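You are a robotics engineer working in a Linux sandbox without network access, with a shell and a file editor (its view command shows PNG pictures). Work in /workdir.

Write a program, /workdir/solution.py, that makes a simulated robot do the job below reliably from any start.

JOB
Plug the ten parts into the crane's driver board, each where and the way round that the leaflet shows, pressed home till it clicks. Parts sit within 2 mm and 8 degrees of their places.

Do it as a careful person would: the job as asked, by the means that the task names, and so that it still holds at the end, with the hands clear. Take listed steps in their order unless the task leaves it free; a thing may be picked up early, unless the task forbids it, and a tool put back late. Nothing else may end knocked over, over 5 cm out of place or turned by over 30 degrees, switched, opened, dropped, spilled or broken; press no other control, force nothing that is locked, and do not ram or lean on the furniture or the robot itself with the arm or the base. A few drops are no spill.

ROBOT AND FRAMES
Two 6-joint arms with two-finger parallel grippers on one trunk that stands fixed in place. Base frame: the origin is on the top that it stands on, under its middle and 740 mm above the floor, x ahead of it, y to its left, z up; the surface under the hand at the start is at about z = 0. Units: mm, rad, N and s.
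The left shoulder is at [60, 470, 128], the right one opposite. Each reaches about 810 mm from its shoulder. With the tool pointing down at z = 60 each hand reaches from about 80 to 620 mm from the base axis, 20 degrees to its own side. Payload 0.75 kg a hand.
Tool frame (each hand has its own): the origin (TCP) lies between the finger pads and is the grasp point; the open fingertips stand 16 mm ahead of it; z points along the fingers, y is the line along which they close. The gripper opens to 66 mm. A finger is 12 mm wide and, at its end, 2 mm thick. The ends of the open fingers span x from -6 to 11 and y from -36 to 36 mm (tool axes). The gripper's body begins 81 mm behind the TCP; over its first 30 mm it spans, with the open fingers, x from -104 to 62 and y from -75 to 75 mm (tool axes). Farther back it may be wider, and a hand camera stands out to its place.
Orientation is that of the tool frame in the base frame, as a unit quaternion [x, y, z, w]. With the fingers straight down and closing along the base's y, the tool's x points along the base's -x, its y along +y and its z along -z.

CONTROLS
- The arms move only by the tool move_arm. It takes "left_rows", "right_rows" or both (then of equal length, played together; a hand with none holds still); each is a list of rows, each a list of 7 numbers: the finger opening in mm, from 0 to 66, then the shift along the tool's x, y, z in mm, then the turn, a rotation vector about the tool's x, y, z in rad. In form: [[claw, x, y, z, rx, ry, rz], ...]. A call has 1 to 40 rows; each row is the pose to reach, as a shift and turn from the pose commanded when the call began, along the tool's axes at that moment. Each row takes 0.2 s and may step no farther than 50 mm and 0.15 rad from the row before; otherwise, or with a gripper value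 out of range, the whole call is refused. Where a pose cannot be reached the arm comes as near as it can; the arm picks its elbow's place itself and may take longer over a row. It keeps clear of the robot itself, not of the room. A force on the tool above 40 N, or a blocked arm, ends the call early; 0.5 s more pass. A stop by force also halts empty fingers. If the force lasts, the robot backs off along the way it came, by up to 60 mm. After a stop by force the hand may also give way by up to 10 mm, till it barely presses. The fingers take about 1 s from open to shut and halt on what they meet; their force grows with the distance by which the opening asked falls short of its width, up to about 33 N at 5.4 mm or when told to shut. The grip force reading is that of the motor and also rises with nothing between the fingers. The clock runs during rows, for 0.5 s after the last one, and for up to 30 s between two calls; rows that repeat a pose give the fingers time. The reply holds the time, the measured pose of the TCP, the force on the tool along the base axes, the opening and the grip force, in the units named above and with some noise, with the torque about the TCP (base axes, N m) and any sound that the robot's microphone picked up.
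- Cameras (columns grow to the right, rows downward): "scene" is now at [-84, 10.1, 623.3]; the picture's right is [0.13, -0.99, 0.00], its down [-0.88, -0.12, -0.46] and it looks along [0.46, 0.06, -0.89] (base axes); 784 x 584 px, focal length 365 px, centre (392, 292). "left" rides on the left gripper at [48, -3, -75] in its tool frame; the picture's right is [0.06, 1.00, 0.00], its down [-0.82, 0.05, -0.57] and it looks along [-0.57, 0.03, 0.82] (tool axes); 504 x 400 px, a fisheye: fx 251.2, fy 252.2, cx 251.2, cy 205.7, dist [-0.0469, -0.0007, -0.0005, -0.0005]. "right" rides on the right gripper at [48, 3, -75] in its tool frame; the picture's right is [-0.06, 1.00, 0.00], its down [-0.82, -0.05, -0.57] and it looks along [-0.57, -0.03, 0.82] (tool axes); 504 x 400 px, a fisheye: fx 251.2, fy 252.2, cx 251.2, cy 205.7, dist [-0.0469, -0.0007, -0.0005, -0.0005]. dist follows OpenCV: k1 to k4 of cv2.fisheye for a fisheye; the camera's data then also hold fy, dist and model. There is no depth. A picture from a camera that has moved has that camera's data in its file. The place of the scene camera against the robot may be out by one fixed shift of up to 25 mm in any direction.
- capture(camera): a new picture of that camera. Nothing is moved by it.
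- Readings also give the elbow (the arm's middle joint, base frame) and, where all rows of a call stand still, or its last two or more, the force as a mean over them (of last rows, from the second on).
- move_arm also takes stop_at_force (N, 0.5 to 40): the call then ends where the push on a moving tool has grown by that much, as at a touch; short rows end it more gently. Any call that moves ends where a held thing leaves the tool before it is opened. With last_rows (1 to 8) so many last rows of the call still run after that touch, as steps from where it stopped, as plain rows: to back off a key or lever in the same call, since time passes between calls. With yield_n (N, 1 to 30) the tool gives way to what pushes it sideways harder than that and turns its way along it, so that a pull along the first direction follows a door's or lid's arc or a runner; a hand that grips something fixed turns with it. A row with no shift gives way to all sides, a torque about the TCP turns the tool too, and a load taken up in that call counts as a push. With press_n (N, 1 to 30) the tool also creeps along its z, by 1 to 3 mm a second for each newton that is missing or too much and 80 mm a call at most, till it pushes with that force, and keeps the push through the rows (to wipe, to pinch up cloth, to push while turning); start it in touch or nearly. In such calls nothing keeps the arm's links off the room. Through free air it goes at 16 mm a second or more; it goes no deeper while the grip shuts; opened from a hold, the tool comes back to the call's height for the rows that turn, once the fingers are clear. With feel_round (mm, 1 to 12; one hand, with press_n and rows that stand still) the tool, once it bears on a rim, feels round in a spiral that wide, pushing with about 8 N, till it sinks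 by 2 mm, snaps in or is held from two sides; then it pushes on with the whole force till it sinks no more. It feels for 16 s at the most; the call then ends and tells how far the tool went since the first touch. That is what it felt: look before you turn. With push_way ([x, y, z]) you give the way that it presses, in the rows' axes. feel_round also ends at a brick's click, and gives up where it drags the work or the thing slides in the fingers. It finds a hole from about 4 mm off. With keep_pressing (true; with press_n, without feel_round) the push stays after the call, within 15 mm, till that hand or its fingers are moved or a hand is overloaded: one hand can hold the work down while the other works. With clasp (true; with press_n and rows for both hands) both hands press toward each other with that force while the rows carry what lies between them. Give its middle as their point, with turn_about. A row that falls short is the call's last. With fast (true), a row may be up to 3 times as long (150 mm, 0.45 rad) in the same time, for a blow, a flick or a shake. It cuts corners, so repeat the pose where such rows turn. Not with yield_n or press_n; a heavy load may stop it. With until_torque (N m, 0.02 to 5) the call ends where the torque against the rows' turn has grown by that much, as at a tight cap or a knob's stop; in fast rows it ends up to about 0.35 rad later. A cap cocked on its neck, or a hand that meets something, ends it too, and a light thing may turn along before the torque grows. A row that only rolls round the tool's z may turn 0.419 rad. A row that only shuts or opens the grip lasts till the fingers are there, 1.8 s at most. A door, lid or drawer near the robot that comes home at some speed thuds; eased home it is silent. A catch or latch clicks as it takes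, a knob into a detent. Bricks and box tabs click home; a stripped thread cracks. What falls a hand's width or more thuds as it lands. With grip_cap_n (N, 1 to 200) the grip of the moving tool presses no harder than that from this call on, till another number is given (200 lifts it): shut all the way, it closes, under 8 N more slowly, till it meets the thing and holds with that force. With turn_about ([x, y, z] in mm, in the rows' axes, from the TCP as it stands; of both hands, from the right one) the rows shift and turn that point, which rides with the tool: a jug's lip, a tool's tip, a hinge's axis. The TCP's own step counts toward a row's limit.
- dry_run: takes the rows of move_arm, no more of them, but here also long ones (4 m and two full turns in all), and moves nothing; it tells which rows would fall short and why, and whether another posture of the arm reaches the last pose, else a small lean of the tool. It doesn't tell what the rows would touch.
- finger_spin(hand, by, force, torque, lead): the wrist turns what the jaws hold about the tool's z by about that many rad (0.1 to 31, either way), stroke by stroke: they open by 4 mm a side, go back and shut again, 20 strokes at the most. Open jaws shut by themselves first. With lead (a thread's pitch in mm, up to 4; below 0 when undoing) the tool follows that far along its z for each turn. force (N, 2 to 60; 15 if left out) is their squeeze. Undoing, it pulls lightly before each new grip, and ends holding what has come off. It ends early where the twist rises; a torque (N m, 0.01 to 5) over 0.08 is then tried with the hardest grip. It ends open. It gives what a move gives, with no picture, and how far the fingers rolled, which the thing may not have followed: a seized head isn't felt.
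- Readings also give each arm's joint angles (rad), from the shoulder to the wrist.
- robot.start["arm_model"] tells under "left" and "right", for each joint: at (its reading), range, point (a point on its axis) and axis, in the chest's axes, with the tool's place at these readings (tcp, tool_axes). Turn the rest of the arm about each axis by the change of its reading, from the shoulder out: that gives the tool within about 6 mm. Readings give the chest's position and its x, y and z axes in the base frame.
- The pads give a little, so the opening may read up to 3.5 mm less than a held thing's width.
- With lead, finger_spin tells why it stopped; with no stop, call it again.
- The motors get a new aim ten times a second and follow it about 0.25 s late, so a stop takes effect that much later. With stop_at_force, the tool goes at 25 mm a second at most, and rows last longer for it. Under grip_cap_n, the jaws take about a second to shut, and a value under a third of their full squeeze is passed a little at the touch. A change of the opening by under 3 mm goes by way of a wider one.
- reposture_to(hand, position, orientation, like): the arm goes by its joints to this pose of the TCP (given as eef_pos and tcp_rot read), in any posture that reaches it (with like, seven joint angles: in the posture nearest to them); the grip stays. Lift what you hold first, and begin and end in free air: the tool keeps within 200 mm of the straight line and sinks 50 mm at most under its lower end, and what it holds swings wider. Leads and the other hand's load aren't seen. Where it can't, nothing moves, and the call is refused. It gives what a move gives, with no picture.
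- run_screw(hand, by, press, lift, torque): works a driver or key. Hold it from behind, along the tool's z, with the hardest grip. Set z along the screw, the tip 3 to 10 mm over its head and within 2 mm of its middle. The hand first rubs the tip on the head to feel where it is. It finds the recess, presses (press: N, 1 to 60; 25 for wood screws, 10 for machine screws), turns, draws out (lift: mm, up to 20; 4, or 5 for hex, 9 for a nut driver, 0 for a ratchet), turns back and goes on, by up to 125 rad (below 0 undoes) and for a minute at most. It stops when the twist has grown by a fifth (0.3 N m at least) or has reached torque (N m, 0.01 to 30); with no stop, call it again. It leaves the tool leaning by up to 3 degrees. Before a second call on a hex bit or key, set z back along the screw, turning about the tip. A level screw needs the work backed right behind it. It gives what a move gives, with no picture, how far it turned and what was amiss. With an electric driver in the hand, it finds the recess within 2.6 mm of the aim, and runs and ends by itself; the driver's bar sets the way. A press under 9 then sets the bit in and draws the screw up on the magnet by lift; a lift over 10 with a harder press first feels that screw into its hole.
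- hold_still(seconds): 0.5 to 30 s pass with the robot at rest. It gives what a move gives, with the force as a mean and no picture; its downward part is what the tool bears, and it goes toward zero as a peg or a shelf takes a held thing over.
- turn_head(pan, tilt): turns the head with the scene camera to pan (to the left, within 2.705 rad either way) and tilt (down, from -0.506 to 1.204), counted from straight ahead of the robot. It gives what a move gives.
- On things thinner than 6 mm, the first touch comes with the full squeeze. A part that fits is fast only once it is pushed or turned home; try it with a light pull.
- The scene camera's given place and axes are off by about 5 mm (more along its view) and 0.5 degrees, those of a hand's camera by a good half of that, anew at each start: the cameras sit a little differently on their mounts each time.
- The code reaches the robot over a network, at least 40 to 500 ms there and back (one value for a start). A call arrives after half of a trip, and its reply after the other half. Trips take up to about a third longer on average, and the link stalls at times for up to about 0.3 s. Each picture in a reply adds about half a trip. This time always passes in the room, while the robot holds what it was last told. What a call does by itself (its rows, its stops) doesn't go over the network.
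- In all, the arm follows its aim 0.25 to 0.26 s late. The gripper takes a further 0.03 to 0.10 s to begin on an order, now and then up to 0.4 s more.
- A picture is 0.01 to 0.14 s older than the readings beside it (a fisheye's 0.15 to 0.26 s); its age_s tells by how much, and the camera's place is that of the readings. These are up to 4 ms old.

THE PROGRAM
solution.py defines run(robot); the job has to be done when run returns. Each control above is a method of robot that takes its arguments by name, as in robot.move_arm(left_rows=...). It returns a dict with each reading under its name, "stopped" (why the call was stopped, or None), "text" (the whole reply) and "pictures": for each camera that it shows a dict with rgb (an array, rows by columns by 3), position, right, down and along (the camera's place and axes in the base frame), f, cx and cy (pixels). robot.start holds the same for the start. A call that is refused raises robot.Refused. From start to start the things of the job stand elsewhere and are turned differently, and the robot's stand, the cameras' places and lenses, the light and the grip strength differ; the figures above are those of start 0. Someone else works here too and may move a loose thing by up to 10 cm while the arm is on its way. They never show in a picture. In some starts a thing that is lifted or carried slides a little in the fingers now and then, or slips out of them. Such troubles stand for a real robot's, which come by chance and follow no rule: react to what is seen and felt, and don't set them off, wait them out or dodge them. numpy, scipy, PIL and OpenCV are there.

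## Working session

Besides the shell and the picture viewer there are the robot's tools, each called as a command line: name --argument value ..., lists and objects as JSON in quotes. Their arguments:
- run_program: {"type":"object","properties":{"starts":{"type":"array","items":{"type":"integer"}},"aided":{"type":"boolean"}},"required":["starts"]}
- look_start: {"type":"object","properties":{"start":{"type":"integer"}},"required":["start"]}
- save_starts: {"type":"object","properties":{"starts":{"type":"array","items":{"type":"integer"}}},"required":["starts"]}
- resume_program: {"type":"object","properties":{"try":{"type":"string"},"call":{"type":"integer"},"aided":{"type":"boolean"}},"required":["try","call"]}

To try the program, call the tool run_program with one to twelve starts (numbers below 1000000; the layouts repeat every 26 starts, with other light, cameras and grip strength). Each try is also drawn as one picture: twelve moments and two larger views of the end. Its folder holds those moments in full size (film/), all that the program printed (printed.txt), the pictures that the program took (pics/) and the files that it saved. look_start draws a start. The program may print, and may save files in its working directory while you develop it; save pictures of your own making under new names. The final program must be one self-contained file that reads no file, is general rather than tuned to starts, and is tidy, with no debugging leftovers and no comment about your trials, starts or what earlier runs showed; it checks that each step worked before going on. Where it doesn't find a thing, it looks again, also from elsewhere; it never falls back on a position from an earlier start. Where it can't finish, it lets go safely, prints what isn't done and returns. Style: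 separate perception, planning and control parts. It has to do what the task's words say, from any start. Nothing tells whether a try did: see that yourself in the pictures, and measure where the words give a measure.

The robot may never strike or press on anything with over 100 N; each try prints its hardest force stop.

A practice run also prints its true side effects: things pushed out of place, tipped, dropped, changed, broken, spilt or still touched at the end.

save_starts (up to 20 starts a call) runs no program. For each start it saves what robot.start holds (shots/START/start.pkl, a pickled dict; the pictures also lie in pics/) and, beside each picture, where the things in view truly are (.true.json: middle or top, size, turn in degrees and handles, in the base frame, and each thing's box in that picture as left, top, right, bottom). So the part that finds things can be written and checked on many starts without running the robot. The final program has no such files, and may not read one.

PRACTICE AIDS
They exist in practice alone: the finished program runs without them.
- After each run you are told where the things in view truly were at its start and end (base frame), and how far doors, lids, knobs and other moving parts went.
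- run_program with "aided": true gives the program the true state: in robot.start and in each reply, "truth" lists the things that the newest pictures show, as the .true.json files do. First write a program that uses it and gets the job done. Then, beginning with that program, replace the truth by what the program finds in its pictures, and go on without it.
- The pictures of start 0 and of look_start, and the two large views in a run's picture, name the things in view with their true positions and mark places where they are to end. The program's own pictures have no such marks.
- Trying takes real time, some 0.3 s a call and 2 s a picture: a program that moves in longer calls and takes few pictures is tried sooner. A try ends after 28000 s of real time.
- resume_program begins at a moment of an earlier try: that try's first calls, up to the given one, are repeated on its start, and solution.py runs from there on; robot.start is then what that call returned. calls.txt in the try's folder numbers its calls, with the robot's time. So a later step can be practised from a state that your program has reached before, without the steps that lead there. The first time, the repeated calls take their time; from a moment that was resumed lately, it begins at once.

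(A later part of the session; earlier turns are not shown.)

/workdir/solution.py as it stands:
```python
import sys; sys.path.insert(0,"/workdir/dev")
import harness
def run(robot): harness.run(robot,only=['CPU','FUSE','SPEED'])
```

```bash
cd /workdir; cat dev/harness.py dev/base.py dev/ev.py dev/ed.py dev/calls.py dev/band.py mk py dev/viz.py
```

```text
"""dev wrapper: logging, trace.txt, checkpoints and resume"""
import sys; sys.path.insert(0,'/workdir/dev')
import base,pickle,os,time,glob,copy,traceback,numpy as np,sol
def fmt(x):
    if isinstance(x,np.ndarray): return '['+' '.join(fmt(float(v)) for v in x.ravel())+']'
    if isinstance(x,(float,np.floating)): return ('%.2f' if abs(x)<3 else '%.1f' if abs(x)<50 else '%.0f')%x
    return str(x)
def run(robot,only=None,resume=None,hook=None):
    robot=base.Log(robot); out=open('trace.txt','w'); ev=open('events.pkl','wb'); state=None; job=None; last={}
    if resume:
        S=[(pickle.load(open(f,'rb')),f) for f in glob.glob(f'/workdir/runs/{resume}*/state_*.pkl')]
        state,f=min(S,key=lambda s:abs(s[0]['t']-robot.start['time_s'])+np.abs(np.subtract(s[0]['pos'],robot.start['left_eef_pos'])).sum())
        robot.n=state['n']+1; robot.start=pickle.load(open(os.path.dirname(f)+'/start.pkl','rb')); print('resumed',f,file=out)
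    pickle.dump(robot.start,open('start.pkl','wb'))
    put=robot._put
    def _put(n,k,r):
        for p in r.get('pictures',{}).values(): p['n']=robot.n
        if 'left_eef_pos' in r: last.update(r)
        if r.get('truth') and r.get('pictures'): last['tr']=r['truth']
        if n=='move_arm':
            x=' '.join(l for l in r['text'].split('\n') if not l.startswith(('left_','right_','left joints','right joints','time','chest','head','stops so far','heard: snap')))
            if x.strip(): print('   !!',robot.n,x,file=out)
        put(n,k,r)
    robot._put=_put
    init=sol.Picture.__init__
    def pinit(s,d,gains=1.0): init(s,d,gains); s.n=d.get('n')
    sol.Picture.__init__=pinit
    look=sol.Arm.look
    def plook(a):
        p=look(a); pickle.dump(dict(tag='look',n=p.n,side=a.side,pose=p.pose,mount=a.model.mount,w=a.width,gains=a.gains),ev); last['look']=p.n; return p
    sol.Arm.look=plook
    def trace(tag,*a,**k):
        print(robot.n-1,'%.0fs'%last.get('time_s',0),tag,*map(fmt,a),file=out,flush=True)
        if 'views' in k: k['kind']=k['views'][0].kind; k['views']=[v.picture.n for v in k['views']]
        if 'kind' in k: k['kind']=k['kind'].name
        pickle.dump(dict(tag=tag,n=robot.n-1,a=a,look=last.get('look'),**k),ev); ev.flush()
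    def checkpoint(job,socket):
        b=job.bench; arms={}
        for s,a in job.arms.items():
            m=copy.copy(a.model); m.views=[]; arms[s]=dict(aim=a.aim,q=a.q,opening=a.opening,width=a.width,model=m)
        pickle.dump(dict(n=robot.n-1,t=last.get('time_s',0),pos=last.get('left_eef_pos',[0,0,0]),arms=arms,bench={k:v for k,v in vars(b).items() if k not in('view','odd','open','seated')},seated=[s.label for s in b.seated]),open(f'state_{robot.n-1}.pkl','wb'))
        trace('=====',socket.label,'cpu',round(time.process_time()))
    sol.trace,sol.checkpoint,sol.skip=trace,checkpoint,lambda s:only is not None and s.label not in only
    job=sol.Job(robot)
    if state:
        for s,a in job.arms.items(): vars(a).update(state['arms'][s])
        vars(job.bench).update(state['bench']); job.bench.seated=[s for s in sol.SOCKETS if s.label in state['seated']]; job.station.get_ready=lambda:None
    try: hook(job) if hook else job.run()
    except Exception: t=traceback.format_exc(); print(t[-700:]); print(t,file=out)
    trace('end','cpu',round(time.process_time())); print('seated',len(job.bench.seated),'cpu',round(time.process_time()))
import numpy as np, os, time, pickle, cv2
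from scipy.spatial.transform import Rotation as Rot
np.set_printoptions(precision=2,suppress=True,linewidth=170)
def rv(w): return cv2.Rodrigues(np.asarray(w,float))[0]
def logR(R): return Rot.from_matrix(R).as_rotvec()
def Rx(a): return rv([a,0,0])
def Ry(a): return rv([0,a,0])
def Rz(a): return rv([0,0,a])
def SE(R=np.eye(3),p=(0,0,0)):
    T=np.eye(4);T[:3,:3]=R;T[:3,3]=p;return T
inv=np.linalg.inv
D=np.radians
DOWN=np.diag([-1.,1,-1])
SH={'left':np.array([60,470,128.]),'right':np.array([60,-470,128.])}
SG={'left':np.array([-1,1,1,-1,1,-1.]),'right':np.ones(6)}
LO=np.array([-3.054,-1.815,0.035,-3.054,-1.832,-3.054]);HI=np.array([3.054,1.221,3.106,3.054,2.199,3.054])
def fk(h,q):
    R=Rz(q[0])@Ry(q[1]); p=SH[h]+R@[59.55,0,300]
    R=R@Ry(q[2]); p=p+R@[0,0,300]
    R=R@Rz(q[3])@Ry(q[4])@Rz(q[5]); return SE(R,p+R@[0,0,199.8])
def ik(h,T):
    w=T[:3,3]-199.8*T[:3,2]-SH[h]; a=np.hypot(59.55,300); off=np.arctan2(59.55,300); d=np.linalg.norm(w)
    c=(d*d-a*a-9e4)/(600*a)
    if abs(c)>1: return None
    e=np.arccos(c); q0=np.arctan2(w[1],w[0])
    q1=np.arctan2(np.hypot(w[0],w[1]),w[2])-np.arctan2(300*np.sin(e),a+300*np.cos(e))-off; q2=e+off
    M=(Rz(q0)@Ry(q1+q2)).T@T[:3,:3]
    q=np.array([q0,q1,q2,np.arctan2(M[1,2],M[0,2]),np.arccos(M[2,2]),np.arctan2(M[2,1],-M[2,0])])
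    return q
def ok(h,T,m=0.05):
    q=ik(h,T); return q is not None and (q>LO+m).all() and (q<HI-m).all() and q[2]>0.55 and q[4]>0.3
def meas(r,h): return SE(Rot.from_quat(r[h+'_tcp_rot']).as_matrix(),r[h+'_eef_pos'])
def joints(r,h): return np.delete(r[h+'_joint angles'],2)*SG[h]
def camT(p): return SE(np.array([p['right'],p['down'],p['along']]).T,p['position'])
class Log:
    def __init__(s,robot):
        s.robot=robot;s.start=robot.start;s.Refused=robot.Refused;s.f=open('log.pkl','wb');s.note=None;s.n=0;s._put('start',{},robot.start)
    def _put(s,n,k,r):
        r=dict(r); r['pictures']={c:{**p,'rgb':cv2.imencode('.png',p['rgb'])[1]} for c,p in r.get('pictures',{}).items()}
        pickle.dump(dict(n=s.n,call=n,args=k,reply=r,note=s.note,wall=time.time()),s.f); s.f.flush(); s.n+=1
    def __getattr__(s,n):
        def f(**k):
            r=getattr(s.robot,n)(**k); s._put(n,k,r); return r
        return f
def load(run):
    import glob
    out=[];f=open(glob.glob(f'/workdir/runs/{run}')[0]+'/log.pkl','rb')
    while True:
        try: e=pickle.load(f)
        except Exception: return out
        for p in e['reply']['pictures'].values(): p['rgb']=cv2.imdecode(p['rgb'],1)
        out.append(e)
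class Arm:
    def __init__(s,robot,h):
        s.robot=robot; s.h=h; s.T=meas(robot.start,h); s.g=66; s.r=robot.start
    def send(s,Ts,**k):
        rows=[]
        for T in Ts:
            M=inv(s.T)@T; rows.append([float(x) for x in (s.g,*M[:3,3],*logR(M[:3,:3]))])
        s.robot.note=dict(h=s.h,cmd=Ts[-1])
        s.r=s.robot.move_arm(**{s.h+'_rows':rows},**k); s.T=Ts[-1]
        if s.r['stopped']: print('STOP',s.r['text'])
        return s.r
    def go(s,*Ts,g=None,hold=2,v=40,**k):
        if g is not None: s.g=g
        P=[];A=s.T
        for T in Ts:
            q0=ik(s.h,A);q1=ik(s.h,T)
            n=1
            while True:
                L=[A]+[fk(s.h,q0+(q1-q0)*i/n) for i in range(1,n+1)]
                if all(np.linalg.norm((inv(a)@b)[:3,3])<v and np.linalg.norm(logR((inv(a)@b)[:3,:3]))<0.145 for a,b in zip(L,L[1:])): break
                n+=1
            P+=L[1:];A=T
        P+=P[-1:]*hold
        for i in range(0,len(P),40): s.send(P[i:i+40],**k)
        return s.r
    def cap(s,tag=None):
        s.robot.note=dict(h=s.h,cmd=s.T,meas=meas(s.r,s.h),q=joints(s.r,s.h),w=s.r[s.h+'_grip_width'],tag=tag)
        return s.robot.capture(camera=s.h)
def project(p,X):
    X=np.asarray(X,float)
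    if 'dist' not in p: return X[...,:2]/X[...,2:]*p['f']+[p['cx'],p['cy']]
    r=np.hypot(X[...,0],X[...,1])+1e-12; t=np.arctan2(r,X[...,2]); k=p['dist']; t2=t*t
    d=t*(1+t2*(k[0]+t2*(k[1]+t2*(k[2]+t2*k[3]))))/r
    return X[...,:2]*d[...,None]*[p['f'],p['fy']]+[p['cx'],p['cy']]
def unproject(p,uv):
    m=(np.asarray(uv,float)-[p['cx'],p['cy']])/[p['f'],p.get('fy',p['f'])]; d=np.linalg.norm(m,axis=-1)+1e-12
    if 'dist' not in p: t=np.arctan(d)
    else:
        t=d.copy();k=p['dist']
        for _ in range(8): t2=t*t; t=d/(1+t2*(k[0]+t2*(k[1]+t2*(k[2]+t2*k[3]))))
    return np.concatenate([m*(np.sin(t)/d)[...,None],np.cos(t)[...,None]],-1)
def ap(T,X): return np.asarray(X,float)@T[:3,:3].T+T[:3,3]
def crop(p,c,half,size=300,up=None):
    c=np.asarray(c,float); z=c/np.linalg.norm(c); up=camT(p)[2,:3] if up is None else up
    x=np.cross(z,up); x/=np.linalg.norm(x); y=np.cross(z,x); g=np.linspace(-half,half,size)
    uv=project(p,c+g[None,:,None]*x+g[:,None,None]*y).astype(np.float32)
    return cv2.remap(p['rgb'],uv,None,cv2.INTER_CUBIC)[...,::-1].copy()
def fine(r,h):
    q=joints(r,h); T=fk(h,q); J=np.array([(fk(h,q+1e-5*v)[:3,3]-T[:3,3])*1e5 for v in np.eye(6)]).T
    return q+np.linalg.lstsq(np.r_[J/0.03,np.eye(6)/3e-4],np.r_[(r[h+'_eef_pos']-T[:3,3]-[-.2,0,-.1])/0.03,np.zeros(6)],rcond=None)[0]
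def jac(h,q):
    T=fk(h,q); return np.array([np.r_[(A[:3,3]-T[:3,3])*1e5,logR(A[:3,:3]@T[:3,:3].T)*1e5] for A in [fk(h,q+1e-5*v) for v in np.eye(6)]]).T
def tau(r,h): return jac(h,joints(r,h)).T@np.r_[np.array(r[h+'_ft_force'])/1e3,r[h+'_wrist_torque']]
def truth(s):
    import json,glob
    T=json.load(open(glob.glob(f'/workdir/shots/{s%26}/pics/*scene.true.json')[0]))
    return [v for v in T.values() if isinstance(v,list) and v and isinstance(v[0],dict)][0]
from exp import *
from viz import *
import glob,functools
@functools.lru_cache(3)
def rawpics(run):
    out={};f=open(f'/workdir/runs/{run}/log.pkl','rb')
    while True:
        try: e=pickle.load(f)
        except Exception: return out
        if e['call']=='capture': out[e['n']]=(list(e['reply']['pictures'].values())[0],e['reply'].get('truth'))
@functools.lru_cache(40)
def events(run):
    out=[];f=open(f'/workdir/runs/{run}/events.pkl','rb')
    while True:
        try: out.append(pickle.load(f))
        except Exception: return out
def pic(run,n):
    d=dict(rawpics(run)[n][0]); d['rgb']=cv2.imdecode(d['rgb'],1); E=[e for e in events(run) if e['tag']=='look' and e['n']==n]
    if not E: return Picture(d,white_balance(d))
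    e=E[0]; p=Picture(d,e['gains']); p.pose=e['pose']; p.hidden=finger_mask(p,e['mount'],e['w']); p.n=n; p.mount=e['mount']; p.w=e['w']; p.truth=rawpics(run)[n][1]; return p
def show(run,e,size=230,dots=True):
    k=KN[e['kind']]; out=[]
    for n in e.get('views',[e['look']])[:2]:
        p=pic(run,n); v=PartView(p,e.get('mount',p.pose),k,k.middle(e['part']),8); out.append(overlay(v,e['part'] if dots else None,size,f"{run[-3:]} {n} {e['tag']}"))
    return out
if __name__=='__main__':
    ims=[]
    for arg in sys.argv[1:]:
        run,ns=arg.split(':'); 
        for r in ns.split(','):
            a,b=(r.split('-')*2)[:2]
            for e in events(run):
                if 'part' in e and int(a)<=e['n']<=int(b): ims+=show(run,e)
    mont(ims[:36],6,'/tmp/a.png')
import glob
def sub(f,a,b,n=1):
    f=glob.glob(f'/workdir/src/{f}*')[0]; s=open(f).read(); assert a in s,(f,a); open(f,'w').write(s.replace(a,b) if n==0 else s.replace(a,b,n))
def between(f,a,z,b):
    """replace from the start of a up to (not including) z; z=None: to the end"""
    f=glob.glob(f'/workdir/src/{f}*')[0]; s=open(f).read(); i=s.index(a); j=len(s) if z is None else s.index(z,i+1); open(f,'w').write(s[:i]+b+s[j:])
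from exp import *
T=track(sys.argv[1],sys.argv[4] if len(sys.argv)>4 else 'left'); h=sys.argv[4] if len(sys.argv)>4 else 'left'
for t in T:
    if int(sys.argv[2])<=t['n']<=int(sys.argv[3]): print(t['n'],len(t['rows']),round(t['rows'][-1][0]),t['r'][h+'_eef_pos'],((t['aim']-t['q'])*1e3).round(),t['F'],t['r'][h+'_grip_width'],t['r'][h+'_gripper_force'],extra(t['r'])[:150])
from exp import *
from viz import *
ims=[]
for run in sys.argv[1:]:
    T=track(run); 
    for j in range(6):
        P=[]
        for a,b in zip(T,T[1:]):
            if b['r']['stopped'] or abs(b['F'][2])>14 and False: continue
            dq=(b['q']-a['q'])[j]*1e3; P.append((np.sign(dq)*np.log10(1+abs(dq)),np.clip((b['aim']-b['q'])[j]*1e3,-40 if j==1 else -15,40 if j==1 else 15)))
        P=np.array(P); ims.append(plot([(P[:,0],P[:,1])],f'{run} J{j+1} slack vs log move',330,240,'only'))
mont(ims,6 if len(ims)<7 else 4,'/tmp/a.png',1)
#!/bin/bash
# ./mk "only=['CPU'],resume='012'"  -> dev solution.py ; ./mk final -> the real one
cd /workdir
if [ "$1" = final ]; then python3 dev/build.py final; else python3 dev/build.py
printf 'import sys; sys.path.insert(0,"/workdir/dev")\nimport harness\ndef run(robot): harness.run(robot,%s)\n' "$1" > solution.py; fi
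python3 -c "import sys;sys.path.insert(0,'dev');import sol"
#!/bin/bash
cd /workdir; python3 dev/build.py; OPENBLAS_NUM_THREADS=1 PYTHONPATH=$PYTHONPATH:/workdir/dev exec python3 "$@"
import numpy as np,cv2
from mont import mont
def grid(im,x0,y0,S,step=10,gam=0.5):
    im=(np.clip(im/255,0,1)**gam*280).clip(0,255).astype(np.uint8)[...,::-1].copy(); o=im.copy()
    for x in range(int(np.ceil(x0/step))*step,int(x0+im.shape[1]/S)+1,step):
        cv2.line(o,(int((x-x0)*S),0),(int((x-x0)*S),9999),(255,255,0)); cv2.putText(im,str(x),(int((x-x0)*S)-10,12),0,.4,(0,0,255))
    for y in range(int(np.ceil(y0/step))*step,int(y0+im.shape[0]/S)+1,step):
        cv2.line(o,(0,int((y-y0)*S)),(9999,int((y-y0)*S)),(255,255,0)); cv2.putText(im,str(y),(2,int((y-y0)*S)+4),0,.4,(0,0,255))
    return cv2.addWeighted(im,.8,o,.2,0)
def overlay(view,part,size=260,text=''):
    import sol
    s=size/max(view.rgb.shape[:2]); im=cv2.resize(view.rgb.astype(np.uint8)[...,::-1],None,fx=s,fy=s,interpolation=cv2.INTER_CUBIC)
    if part is not None:
        sh=view.kind.shape; c=view.to_camera@part; idx,_=sh.visible_edges(sol.invert(c)[:3,3])
        for u in (view.picture.pixels(sol.apply(c,sh.points[idx]))-view.origin+.5)*s-.5: cv2.circle(im,(int(u[0]*8),int(u[1]*8)),5,(255,255,0),-1,cv2.LINE_AA,3)
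    cv2.putText(im,text,(2,12),0,.42,(0,0,0),3);cv2.putText(im,text,(2,12),0,.42,(255,255,255))
    return im
def plot(series,title='',w=460,h=260,dots=True):
    im=np.full((h,w,3),255,np.uint8); cols=[(200,0,0),(0,140,0),(0,0,220),(0,150,200),(180,0,180),(120,120,0),(0,0,0)]
    series=[(np.arange(len(s)),np.asarray(s,float)) if np.ndim(s[0])==0 else (np.asarray(s[0],float),np.asarray(s[1],float)) for s in series]
    xs=np.concatenate([s[0] for s in series]);ys=np.concatenate([s[1] for s in series]); x0,x1,y0,y1=xs.min(),xs.max()+1e-9,ys.min(),ys.max()+1e-9
    P=lambda x,y:(int(45+(x-x0)/(x1-x0)*(w-55)),int(h-20-(y-y0)/(y1-y0)*(h-40)))
    def ticks(a,b):
        s=10**np.floor(np.log10((b-a)/4)); s*=min(k for k in (1,2,5,10) if (b-a)/s/k<=9); return np.arange(np.ceil(a/s),np.floor(b/s)+1)*s
    for y in ticks(y0,y1): cv2.line(im,P(x0,y),P(x1,y),(225,)*3); cv2.putText(im,'%.4g'%y,(1,P(x0,y)[1]+4),0,.35,(0,0,0))
    for x in ticks(x0,x1): cv2.line(im,P(x,y0),P(x,y1),(225,)*3); cv2.putText(im,'%.4g'%x,(P(x,y0)[0]-8,h-5),0,.35,(0,0,0))
    for i,(x,y) in enumerate(series):
        pts=np.array([P(a,b) for a,b in zip(x,y)]); 
        if dots!='only': cv2.polylines(im,[pts],False,cols[i%7],1,cv2.LINE_AA)
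        if dots: [cv2.circle(im,tuple(map(int,p)),1,cols[i%7],-1) for p in pts]
    cv2.putText(im,title,(50,13),0,.45,(0,0,0)); return im
```

```bash
cd /workdir; cat dev/exp.py dev/build.py dev/fitA.py dev/fitG.py; ls runs; cat runs/012_start14/trace.txt | cut -c1-170 | head -120
```

```text
import sys; sys.path.insert(0,'/workdir/dev')
import base,pickle,os,time,copy
from sol import *
KN={k.name:k for k in KINDS}
bf=BoardFinder()
def extra(r): return ' '.join(l for l in r['text'].split('\n') if not l.startswith(('left_','right_','time','chest','head','left joints','right joints')))
def save(robot,name,*arms,**state):
    rs=[a.robot for a in arms]
    for a in arms: a.robot=None; a.calibration.views=[]; a.reply={k:v for k,v in a.reply.items() if k!='pictures'}
    pickle.dump((arms,state),open(f'state_{robot.n-1}.pkl','wb')); print('saved',name,robot.n-1)
    for a,r in zip(arms,rs): a.robot=r
def restore(robot,f):
    arms,state=pickle.load(open('/workdir/runs/'+f,'rb'))
    for a in arms: a.robot=robot
    robot.n=int(f.split('_')[-1][:-4])+1
    return arms,state
def calibrate(a,B,room,known=False,n=8):
    cal=a.calibration; cal.reset(B,known); rng=np.random.default_rng(0); Q=[]; hand=hand_points(66)
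    while len(Q)<120:
        T=viewing(facing(rng.uniform(-3.14,3.14),rng.uniform(-.6,1.),rng.uniform(-.7,.7)),a.mount,B[:3,3],rng.uniform(170,290),rng.uniform(-.35,-.15)); q=a.joints(T)
        if q is not None and .6<unit((T@a.mount-B)[:3,3])[2]<.95 and room.clearance(T,hand)>14.9 and apply(T,hand[0])[:,2].min()>75: Q.append(q)
    Q=[Q[i] for i in cal.most_telling(Q,n)]
    while Q:
        q=Q.pop(int(np.argmin([np.abs(q-a.q).max() for q in Q]))); a.play([q],rest=2); p=a.look()
        g,s=bf.search(p,invert(p.pose)@cal.board); r=bf.measure(p,g)
        if r and len(r[1])>8: d=difference(cal.board,p.pose@r[0]); print(len(r[1]),norm(d[:3]).round(1),cal.add_view(p,r[1],r[2]).round(2),end=' | ')
    print(); return cal.board
def via(a,T,h=95,rest=2):
    P=[]; t=a.tool
    for x in (t,T):
        if x[2,3]<h: P.append(a.calibration.joints(shifted(x,Z*(h-x[2,3]))))
    return a.play(P+[a.calibration.joints(T)],rest=rest)
def track(run,h='left'):
    L=base.load(run); K=Kinematics(L[0]['reply'],h); T=base.meas(L[0]['reply'],h); out=[]; stops=0
    for e in L:
        if e['call']=='move_arm' and h+'_rows' in e['args']:
            T=T@nudge(e['args'][h+'_rows'][-1][1:]); r=e['reply']; M=base.meas(r,h)
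            if r['stopped']: T=M; stops+=1
            out.append(dict(n=e['n'],aim=K.inverse(T),q=K.inverse(M),F=np.array(r[h+'_ft_force']),M=np.array(r[h+'_wrist_torque']),stops=stops,r=r,rows=e['args'][h+'_rows'],note=e['note']))
    return out
import glob,sys,re
def source(): return ''.join(open(f).read() for f in sorted(glob.glob('/workdir/src/*.py')))
def final(): return ''.join(l for l in source().splitlines(True) if not l.rstrip().endswith('# dev'))
open('/workdir/dev/sol.py','w').write(source()+'\n\ndef trace(*a,**k): pass\n')
if 'final' in sys.argv: open('/workdir/solution.py','w').write(final())
from exp import *
from viz import *
from scipy.optimize import least_squares
for run in sys.argv[1:]:
  L0=base.load(run)[0]['reply']; K=Kinematics(L0,'left'); T=[t for t in track(run) if t['stops']==0]; T0=base.meas(L0,'left')
  C=np.array([K.forward(t['aim']) for t in T])[1:]; Q=np.array([t['q'] for t in T]); dq=np.diff(Q,axis=0); Q=Q[1:]; sg=np.tanh(dq/.002); W=(abs(dq)>.0025)*1.
  def res(x,mode):
    A=T0@nudge(x[:6]*[1,1,1,1e-3,1e-3,1e-3]*(mode&1))@invert(T0); B=nudge(x[6:12]*[1,1,1,1e-3,1e-3,1e-3]*(mode>>1))
    return np.r_[(((K.inverse(A@C@B)-Q)*1e3-x[12:18]-sg*x[18:24])*W).ravel(),x[:12]*.05,x[12:18]*[1,.05,.1,1,1,1]]
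  print(run,len(T),difference(T0,pose(TOOL_DOWN,T0[:3,3]))[3:]*1e3)
  for mode in range(4):
    r=least_squares(res,np.zeros(24),args=(mode,),loss='soft_l1',f_scale=3); e=r.fun[:Q.size].reshape(-1,6)
    print(mode,round(r.cost),r.x[:6].round(1),r.x[6:12].round(1),'c',r.x[12:18].round(1),'h',r.x[18:].round(1),'mad',np.array([1.48*np.median(abs(e[W[:,j]>0,j])) for j in range(6)]).round(1))
from exp import *
from scipy.optimize import least_squares
KK=np.array([100,265,227,15,40,10.])
def grads(K,q):
    f=lambda q:np.array([(lambda l:(l[0][2],l[1][2],l[2][2,3]))(K.links(q))])[0]
    return np.array([(f(q+1e-4*a)-f(q))*1e4 for a in np.eye(6)])/KK[:,None]
for run in sys.argv[1:]:
 for h in ('left','right'):
  L0=base.load(run)[0]['reply']; K=Kinematics(L0,h); T=[t for t in track(run,h) if t['stops']==0]; T0=base.meas(L0,h); q0=K.inverse(T0)
  if len(T)<40: continue
  C=np.array([K.forward(t['aim']) for t in T])[1:]; Q=np.array([t['q'] for t in T]); dq=np.diff(Q,axis=0); Q=Q[1:]; sg=np.tanh(dq/.002); z=np.array([K.forward(q)[2,3] for q in Q]); y=np.array([K.forward(q)[1,3] for q in Q])
  W=(abs(dq)>.0025)*(z>np.where(y>140,64,40))[:,None]*np.where(abs(dq).max(1)>.2,.5,1)[:,None]; G=np.array([grads(K,q) for q in Q]); G0=grads(K,q0); big=(abs(dq).max(1)>.2)[:,None]
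  def res(x):
    A=K.forward(q0+G0@x[:3]*1e-3*x[10])@invert(T0); c=G@x[:3]
    return (((K.inverse(A@C)-Q)*1e3-c-sg*(x[3:9]+x[9]*abs(c))*np.where(big,x[11],1))*W).ravel()
  r=least_squares(res,np.r_[2,2,2,np.ones(9)],loss='soft_l1',f_scale=3); e=r.fun.reshape(-1,6)
  print(run,h,len(T),'m',r.x[:3].round(1),'h',r.x[3:9].round(1),r.x[9:].round(2),'mad',np.array([1.48*np.median(abs(e[W[:,j]>.6,j])) for j in range(6)]).round(1),(G0@r.x[:3]).round(1))
003_start3
004_start0
005_start0
005_start10
005_start5
005_start7
006_start10
006_start14
006_start5
006_start7
007_start1
007_start2
007_start3
008_start1
008_start2
008_start3
009_start12
009_start14
011_start12
012_start12
012_start14
012_start4
012_start7
5 8s cal left 38 0.12
7 13s cal left 36 0.12
9 17s cal left 35 0.11
11 21s cal left 34 0.16
13 28s cal left 39 0.19
15 31s cal left 36 0.21
17 35s cal left 39 0.21
19 38s cal left 38 0.22
22 47s cal right 32 0.11
24 49s cal right 38 0.11
26 52s cal right 39 0.12
28 54s cal right 39 0.11
30 61s cal right 39 0.13
32 64s cal right 39 0.17
34 66s cal right 38 0.17
36 69s cal right 37 0.20
36 69s ===== CPU cpu 7
42 80s examine processor module left [302 -48.0 8.0] [303 -42.6 14.2] [0.00 -0.01 1.00] 0.75 0.38
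42 80s plan left final [0.00 0.00 1.00] w 20 along [0.00 0.00 -1.00] [-0.00 0.01 -1.00]
44 86s hover [0.04 0.73 0.02] 0.10 0.73
48 90s at grasp [0.52 -0.59 -1.95] 1.95
51 94s held 19.0 [-0.43 -0.89 0.06] 0.75 [-0.62 -0.87 0.37] 0.76
53 98s held 19.0 [-0.23 0.02 0.10] 0.84 [-0.19 0.02 0.21] 0.83
53 98s board 12 [-0.18 0.34 -0.36]
62 105s peck [0.00 0.00] [-0.87 -0.21] [-1.48 -1.16 4.5] [-0.74 0.59 -0.25] []
70 112s peck [0.00 0.00] [0.29 0.33] [-0.69 -0.18 3.4] [-0.44 0.42 -0.26] []
79 119s peck [0.15 -0.45] [-1.06 -0.51] [-1.64 -1.74 7.6] [-0.77 0.10 0.00] []
89 127s peck [0.15 -0.45] [-0.22 -0.75] [-3.1 -2.00 5.2] [-0.20 0.81 0.24] []
97 133s peck [0.15 -0.45] [-1.17 -1.00] [-0.61 -3.4 15.1] [-1.65 -0.45 0.12] []
105 140s peck [0.15 -0.45] [-0.70 -0.85] [-0.22 -3.7 28.2] [-1.81 -1.12 0.20] []
118 150s peck [0.15 -0.45] [-1.35 -0.11] [-3.9 0.62 21.8] [-0.09 1.42 0.05] []
119 151s   press 7 [-5.3 -0.13 21.3] []
120 152s   press 11 [-7.6 0.72 18.5] []
121 152s   press 15 [-11.9 3.6 14.1] []
122 153s   press 19 [-18.6 7.6 6.5] []
123 154s   press 23 [-24.4 11.4 -1.80] []
126 157s held 19.0 [-0.09 -0.03 -0.03] 0.82 [0.20 -0.04 -0.39] 0.82
126 157s board 10 [0.35 -0.21 0.12]
134 164s peck [0.15 -0.45] [-0.40 -0.60] [0.54 -2.27 13.2] [-1.32 -0.62 -0.03] []
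143 171s peck [0.30 -0.15] [1.01 -0.60] [0.78 -2.63 18.2] [-1.22 -0.40 0.25] []
149 176s peck [0.30 -0.15] [0.20 0.16] [1.53 -1.71 29.6] [-1.61 -1.29 -0.18] []
156 182s peck [0.30 0.30] [-0.10 0.13] [1.77 -2.67 46.4] [-2.15 -1.87 -0.23] []
161 186s peck [0.30 0.30] [0.69 0.21] [2.99 -3.2 70] [-2.69 -2.78 0.08] []
168 192s peck [0.30 0.30] [-0.84 0.42] [-0.53 -1.15 95] [-2.72 -2.90 0.10] []
175 198s peck [0.30 0.45] [0.28 0.92] [-0.92 0.75 123] [-3.2 -3.4 0.31] []
180 202s peck [0.45 0.15] [0.14 0.28] [-4.9 2.70 166] [-4.7 -5.8 -0.07] []
183 205s held 19.0 [0.11 -0.04 -0.01] 0.84 [0.37 -0.04 -0.35] 0.84
183 205s board 10 [-0.26 0.18 -0.40]
188 210s peck [0.45 0.15] [0.17 -0.18] [-0.47 -2.17 12.2] [-1.35 -0.36 0.07] []
195 216s peck [0.45 0.15] [-0.57 0.18] [1.58 -3.1 29.9] [-2.19 -2.15 0.15] []
202 221s peck [0.45 0.15] [-0.69 0.37] [1.54 -2.40 51] [-2.76 -2.49 0.05] []
210 228s peck [0.45 0.30] [-1.20 1.19] [-1.04 -1.68 77] [-2.97 -3.1 0.22] []
217 234s peck [0.45 0.30] [-0.66 0.28] [-1.38 -0.48 113] [-4.2 -4.8 0.12] []
224 239s peck [0.45 0.30] [0.13 -0.08] [-3.2 2.13 149] [-3.9 -4.8 0.08] []
232 246s peck [0.45 0.30] [0.10 0.62] [-9.2 6.3 198] [-5.5 -6.7 0.50] []
239 252s peck [0.45 0.30] [0.43 1.09] [-23.0 16.0 265] [-7.3 -9.9 -0.02] []
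245 260s put True [-0.85 1.94 -0.05]
254 275s examine processor module left [300 -48.0 8.0] [302 -40.4 14.9] [-0.00 -0.00 1.00] 0.70 0.37
254 275s plan left final [0.00 -0.00 1.00] w 20 along [0.00 0.00 -1.00] [0.00 0.01 -1.00]
256 278s hover [0.50 -0.14 -0.11] 0.25 0.84
262 284s at grasp [1.72 1.10 1.64] -1.63
265 287s held 19.0 [-0.28 0.58 0.22] 0.78 [-0.40 0.59 0.59] 0.79
267 291s held 19.0 [0.12 0.06 0.14] 0.85 [-0.13 0.09 0.58] 0.85
267 291s board 25 [0.58 -0.40 0.23]
278 301s peck [0.00 0.00] [-1.15 -0.11] [-3.8 0.01 1.31] [-0.23 1.51 0.07] []
279 301s   press 7 [-5.6 -0.13 -0.28] []
280 302s   press 11 [-5.7 -0.14 -0.31] []
281 303s   press 15 [-5.6 -0.11 -0.29] []
282 304s   press 19 [-5.6 -0.04 -0.28] []
283 304s   press 23 [-5.6 -0.08 -0.27] []
286 307s held 19.0 [-0.04 -0.01 0.06] 0.85 [-0.11 0.01 0.19] 0.86
286 307s board 27 [0.37 0.01 0.05]
295 315s peck [0.00 0.00] [-0.86 0.19] [-1.25 -0.87 6.8] [-0.72 0.51 0.03] []
300 320s peck [0.00 0.00] [-0.28 -0.11] [2.21 -2.72 21.4] [-1.83 -1.67 -0.01] []
308 326s peck [0.00 0.00] [-1.10 0.20] [0.32 -2.57 46.2] [-3.00 -2.72 0.13] []
312 330s peck [0.00 0.15] [0.02 0.15] [2.69 -2.49 75] [-3.0 -3.5 0.00] []
319 335s peck [0.00 0.15] [0.19 -0.24] [0.90 -0.92 115] [-4.3 -5.3 0.17] []
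328 342s peck [0.00 0.30] [-0.43 -0.06] [-4.2 1.32 154] [-4.6 -5.1 0.25] []
335 348s peck [0.00 0.30] [-1.17 1.68] [-12.5 8.9 207] [-5.6 -7.6 0.12] []
342 354s peck [0.00 0.30] [0.08 2.45] [-29.0 20.8 286] [-8.5 -11.2 0.41] []
345 358s held 19.0 [-0.00 0.01 0.06] 0.85 [-0.10 0.02 0.23] 0.85
345 358s board 26 [-0.55 -0.08 0.29]
357 368s peck [0.00 0.30] [-0.97 0.24] [-4.8 -0.12 -0.58] [-0.14 1.46 0.04] []
358 369s   press 7 [-4.8 -0.06 -0.71] []
359 370s   press 11 [-4.8 -0.10 -0.70] []
360 371s   press 15 [-4.9 -0.07 -0.70] []
361 371s   press 19 [-4.8 -0.08 -0.77] []
362 372s   press 23 [-4.7 -0.05 -0.83] []
370 382s put True [-0.48 0.40 -0.69]
379 395s examine processor module left [300 -46.0 8.0] [302 -39.4 14.2] [-0.00 -0.00 1.00] 0.75 0.37
379 395s plan left final [-0.00 -0.01 1.00] w 44 along [0.00 0.00 -1.00] [0.00 0.00 -1.00]
381 399s hover [0.10 0.15 -0.03] 0.11 0.86
386 404s at grasp [1.58 1.14 1.35] -1.34
389 407s held 44.2 [0.10 -0.58 -0.11] 0.79 [0.32 -0.57 -0.46] 0.78
391 411s held 43.4 [0.39 0.29 0.12] 0.75 [0.56 0.25 -0.13] 0.75
391 411s board 14 [-0.42 0.05 -0.52]
400 419s peck [0.00 0.00] [-0.25 0.42] [-1.81 -1.06 6.4] [-0.91 0.29 0.35] []
408 426s peck [0.15 0.00] [0.05 0.53] [0.80 -1.67 19.2] [-1.60 -1.32 -0.06] []
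416 432s peck [0.00 0.15] [-1.28 0.90] [0.80 -2.64 41.1] [-2.70 -2.48 0.18] []
422 437s peck [0.00 0.30] [-0.25 0.54] [3.2 -1.38 62] [-2.62 -2.63 -0.13] []
430 444s peck [0.00 0.30] [0.28 -0.03] [1.78 -1.06 82] [-2.67 -2.55 -0.20] []
438 450s peck [0.00 0.30] [-0.58 0.01] [-2.20 -1.63 104] [-3.00 -2.82 0.19] []
447 458s peck [0.00 0.30] [0.52 0.31] [-0.83 1.06 126] [-2.84 -3.1 0.24] []
454 463s peck [0.15 0.15] [-1.46 0.79] [-6.1 3.6 167] [-4.4 -5.2 0.28] []
457 467s held 43.4 [-0.01 0.06 -0.01] 0.73 [0.19 0.10 -0.35] 0.72
457 467s board 15 [0.15 0.09 -0.08]
464 473s peck [0.15 0.15] [-0.13 -0.17] [2.62 -3.5 20.5] [-2.02 -1.50 0.08] []
471 479s peck [0.15 0.15] [-0.29 -0.07] [1.92 -3.1 38.0] [-2.44 -2.33 0.06] []
477 484s peck [0.15 0.15] [-0.32 -0.12] [2.65 -3.0 63] [-2.86 -3.4 0.11] []
484 490s peck [0.15 0.15] [-0.79 1.39] [0.70 -1.15 91] [-3.1 -3.7 0.19] []
491 495s peck [0.60 0.30] [0.84 0.36] [0.34 0.65 125] [-3.9 -4.6 0.20] []
498 501s peck [-0.75 0.30] [-1.75 -0.03] [-8.7 3.5 177] [-5.7 -7.0 0.20] []
505 507s peck [-0.75 0.30] [-1.48 1.22] [-27.3 16.9 261] [-8.9 -12.3 0.05] []
512 513s peck [-0.75 0.30] [-0.59 1.81] [-75 51 380] [-13.1 -19.5 0.07] []
515 517s held 43.4 [-0.02 0.03 -0.04] 0.73 [0.29 0.08 -0.54] 0.73
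515 517s board 14 [0.26 -0.13 0.23]
526 527s peck [-0.75 0.30] [-2.05 0.01] [-5.5 -0.61 2.01] [-0.22 1.25 0.12] []
527 528s   press 7 [-5.7 -0.65 1.87] []
528 528s   press 11 [-6.3 -0.52 0.93] []
529 529s   press 15 [-6.9 -0.42 -0.26] []
```

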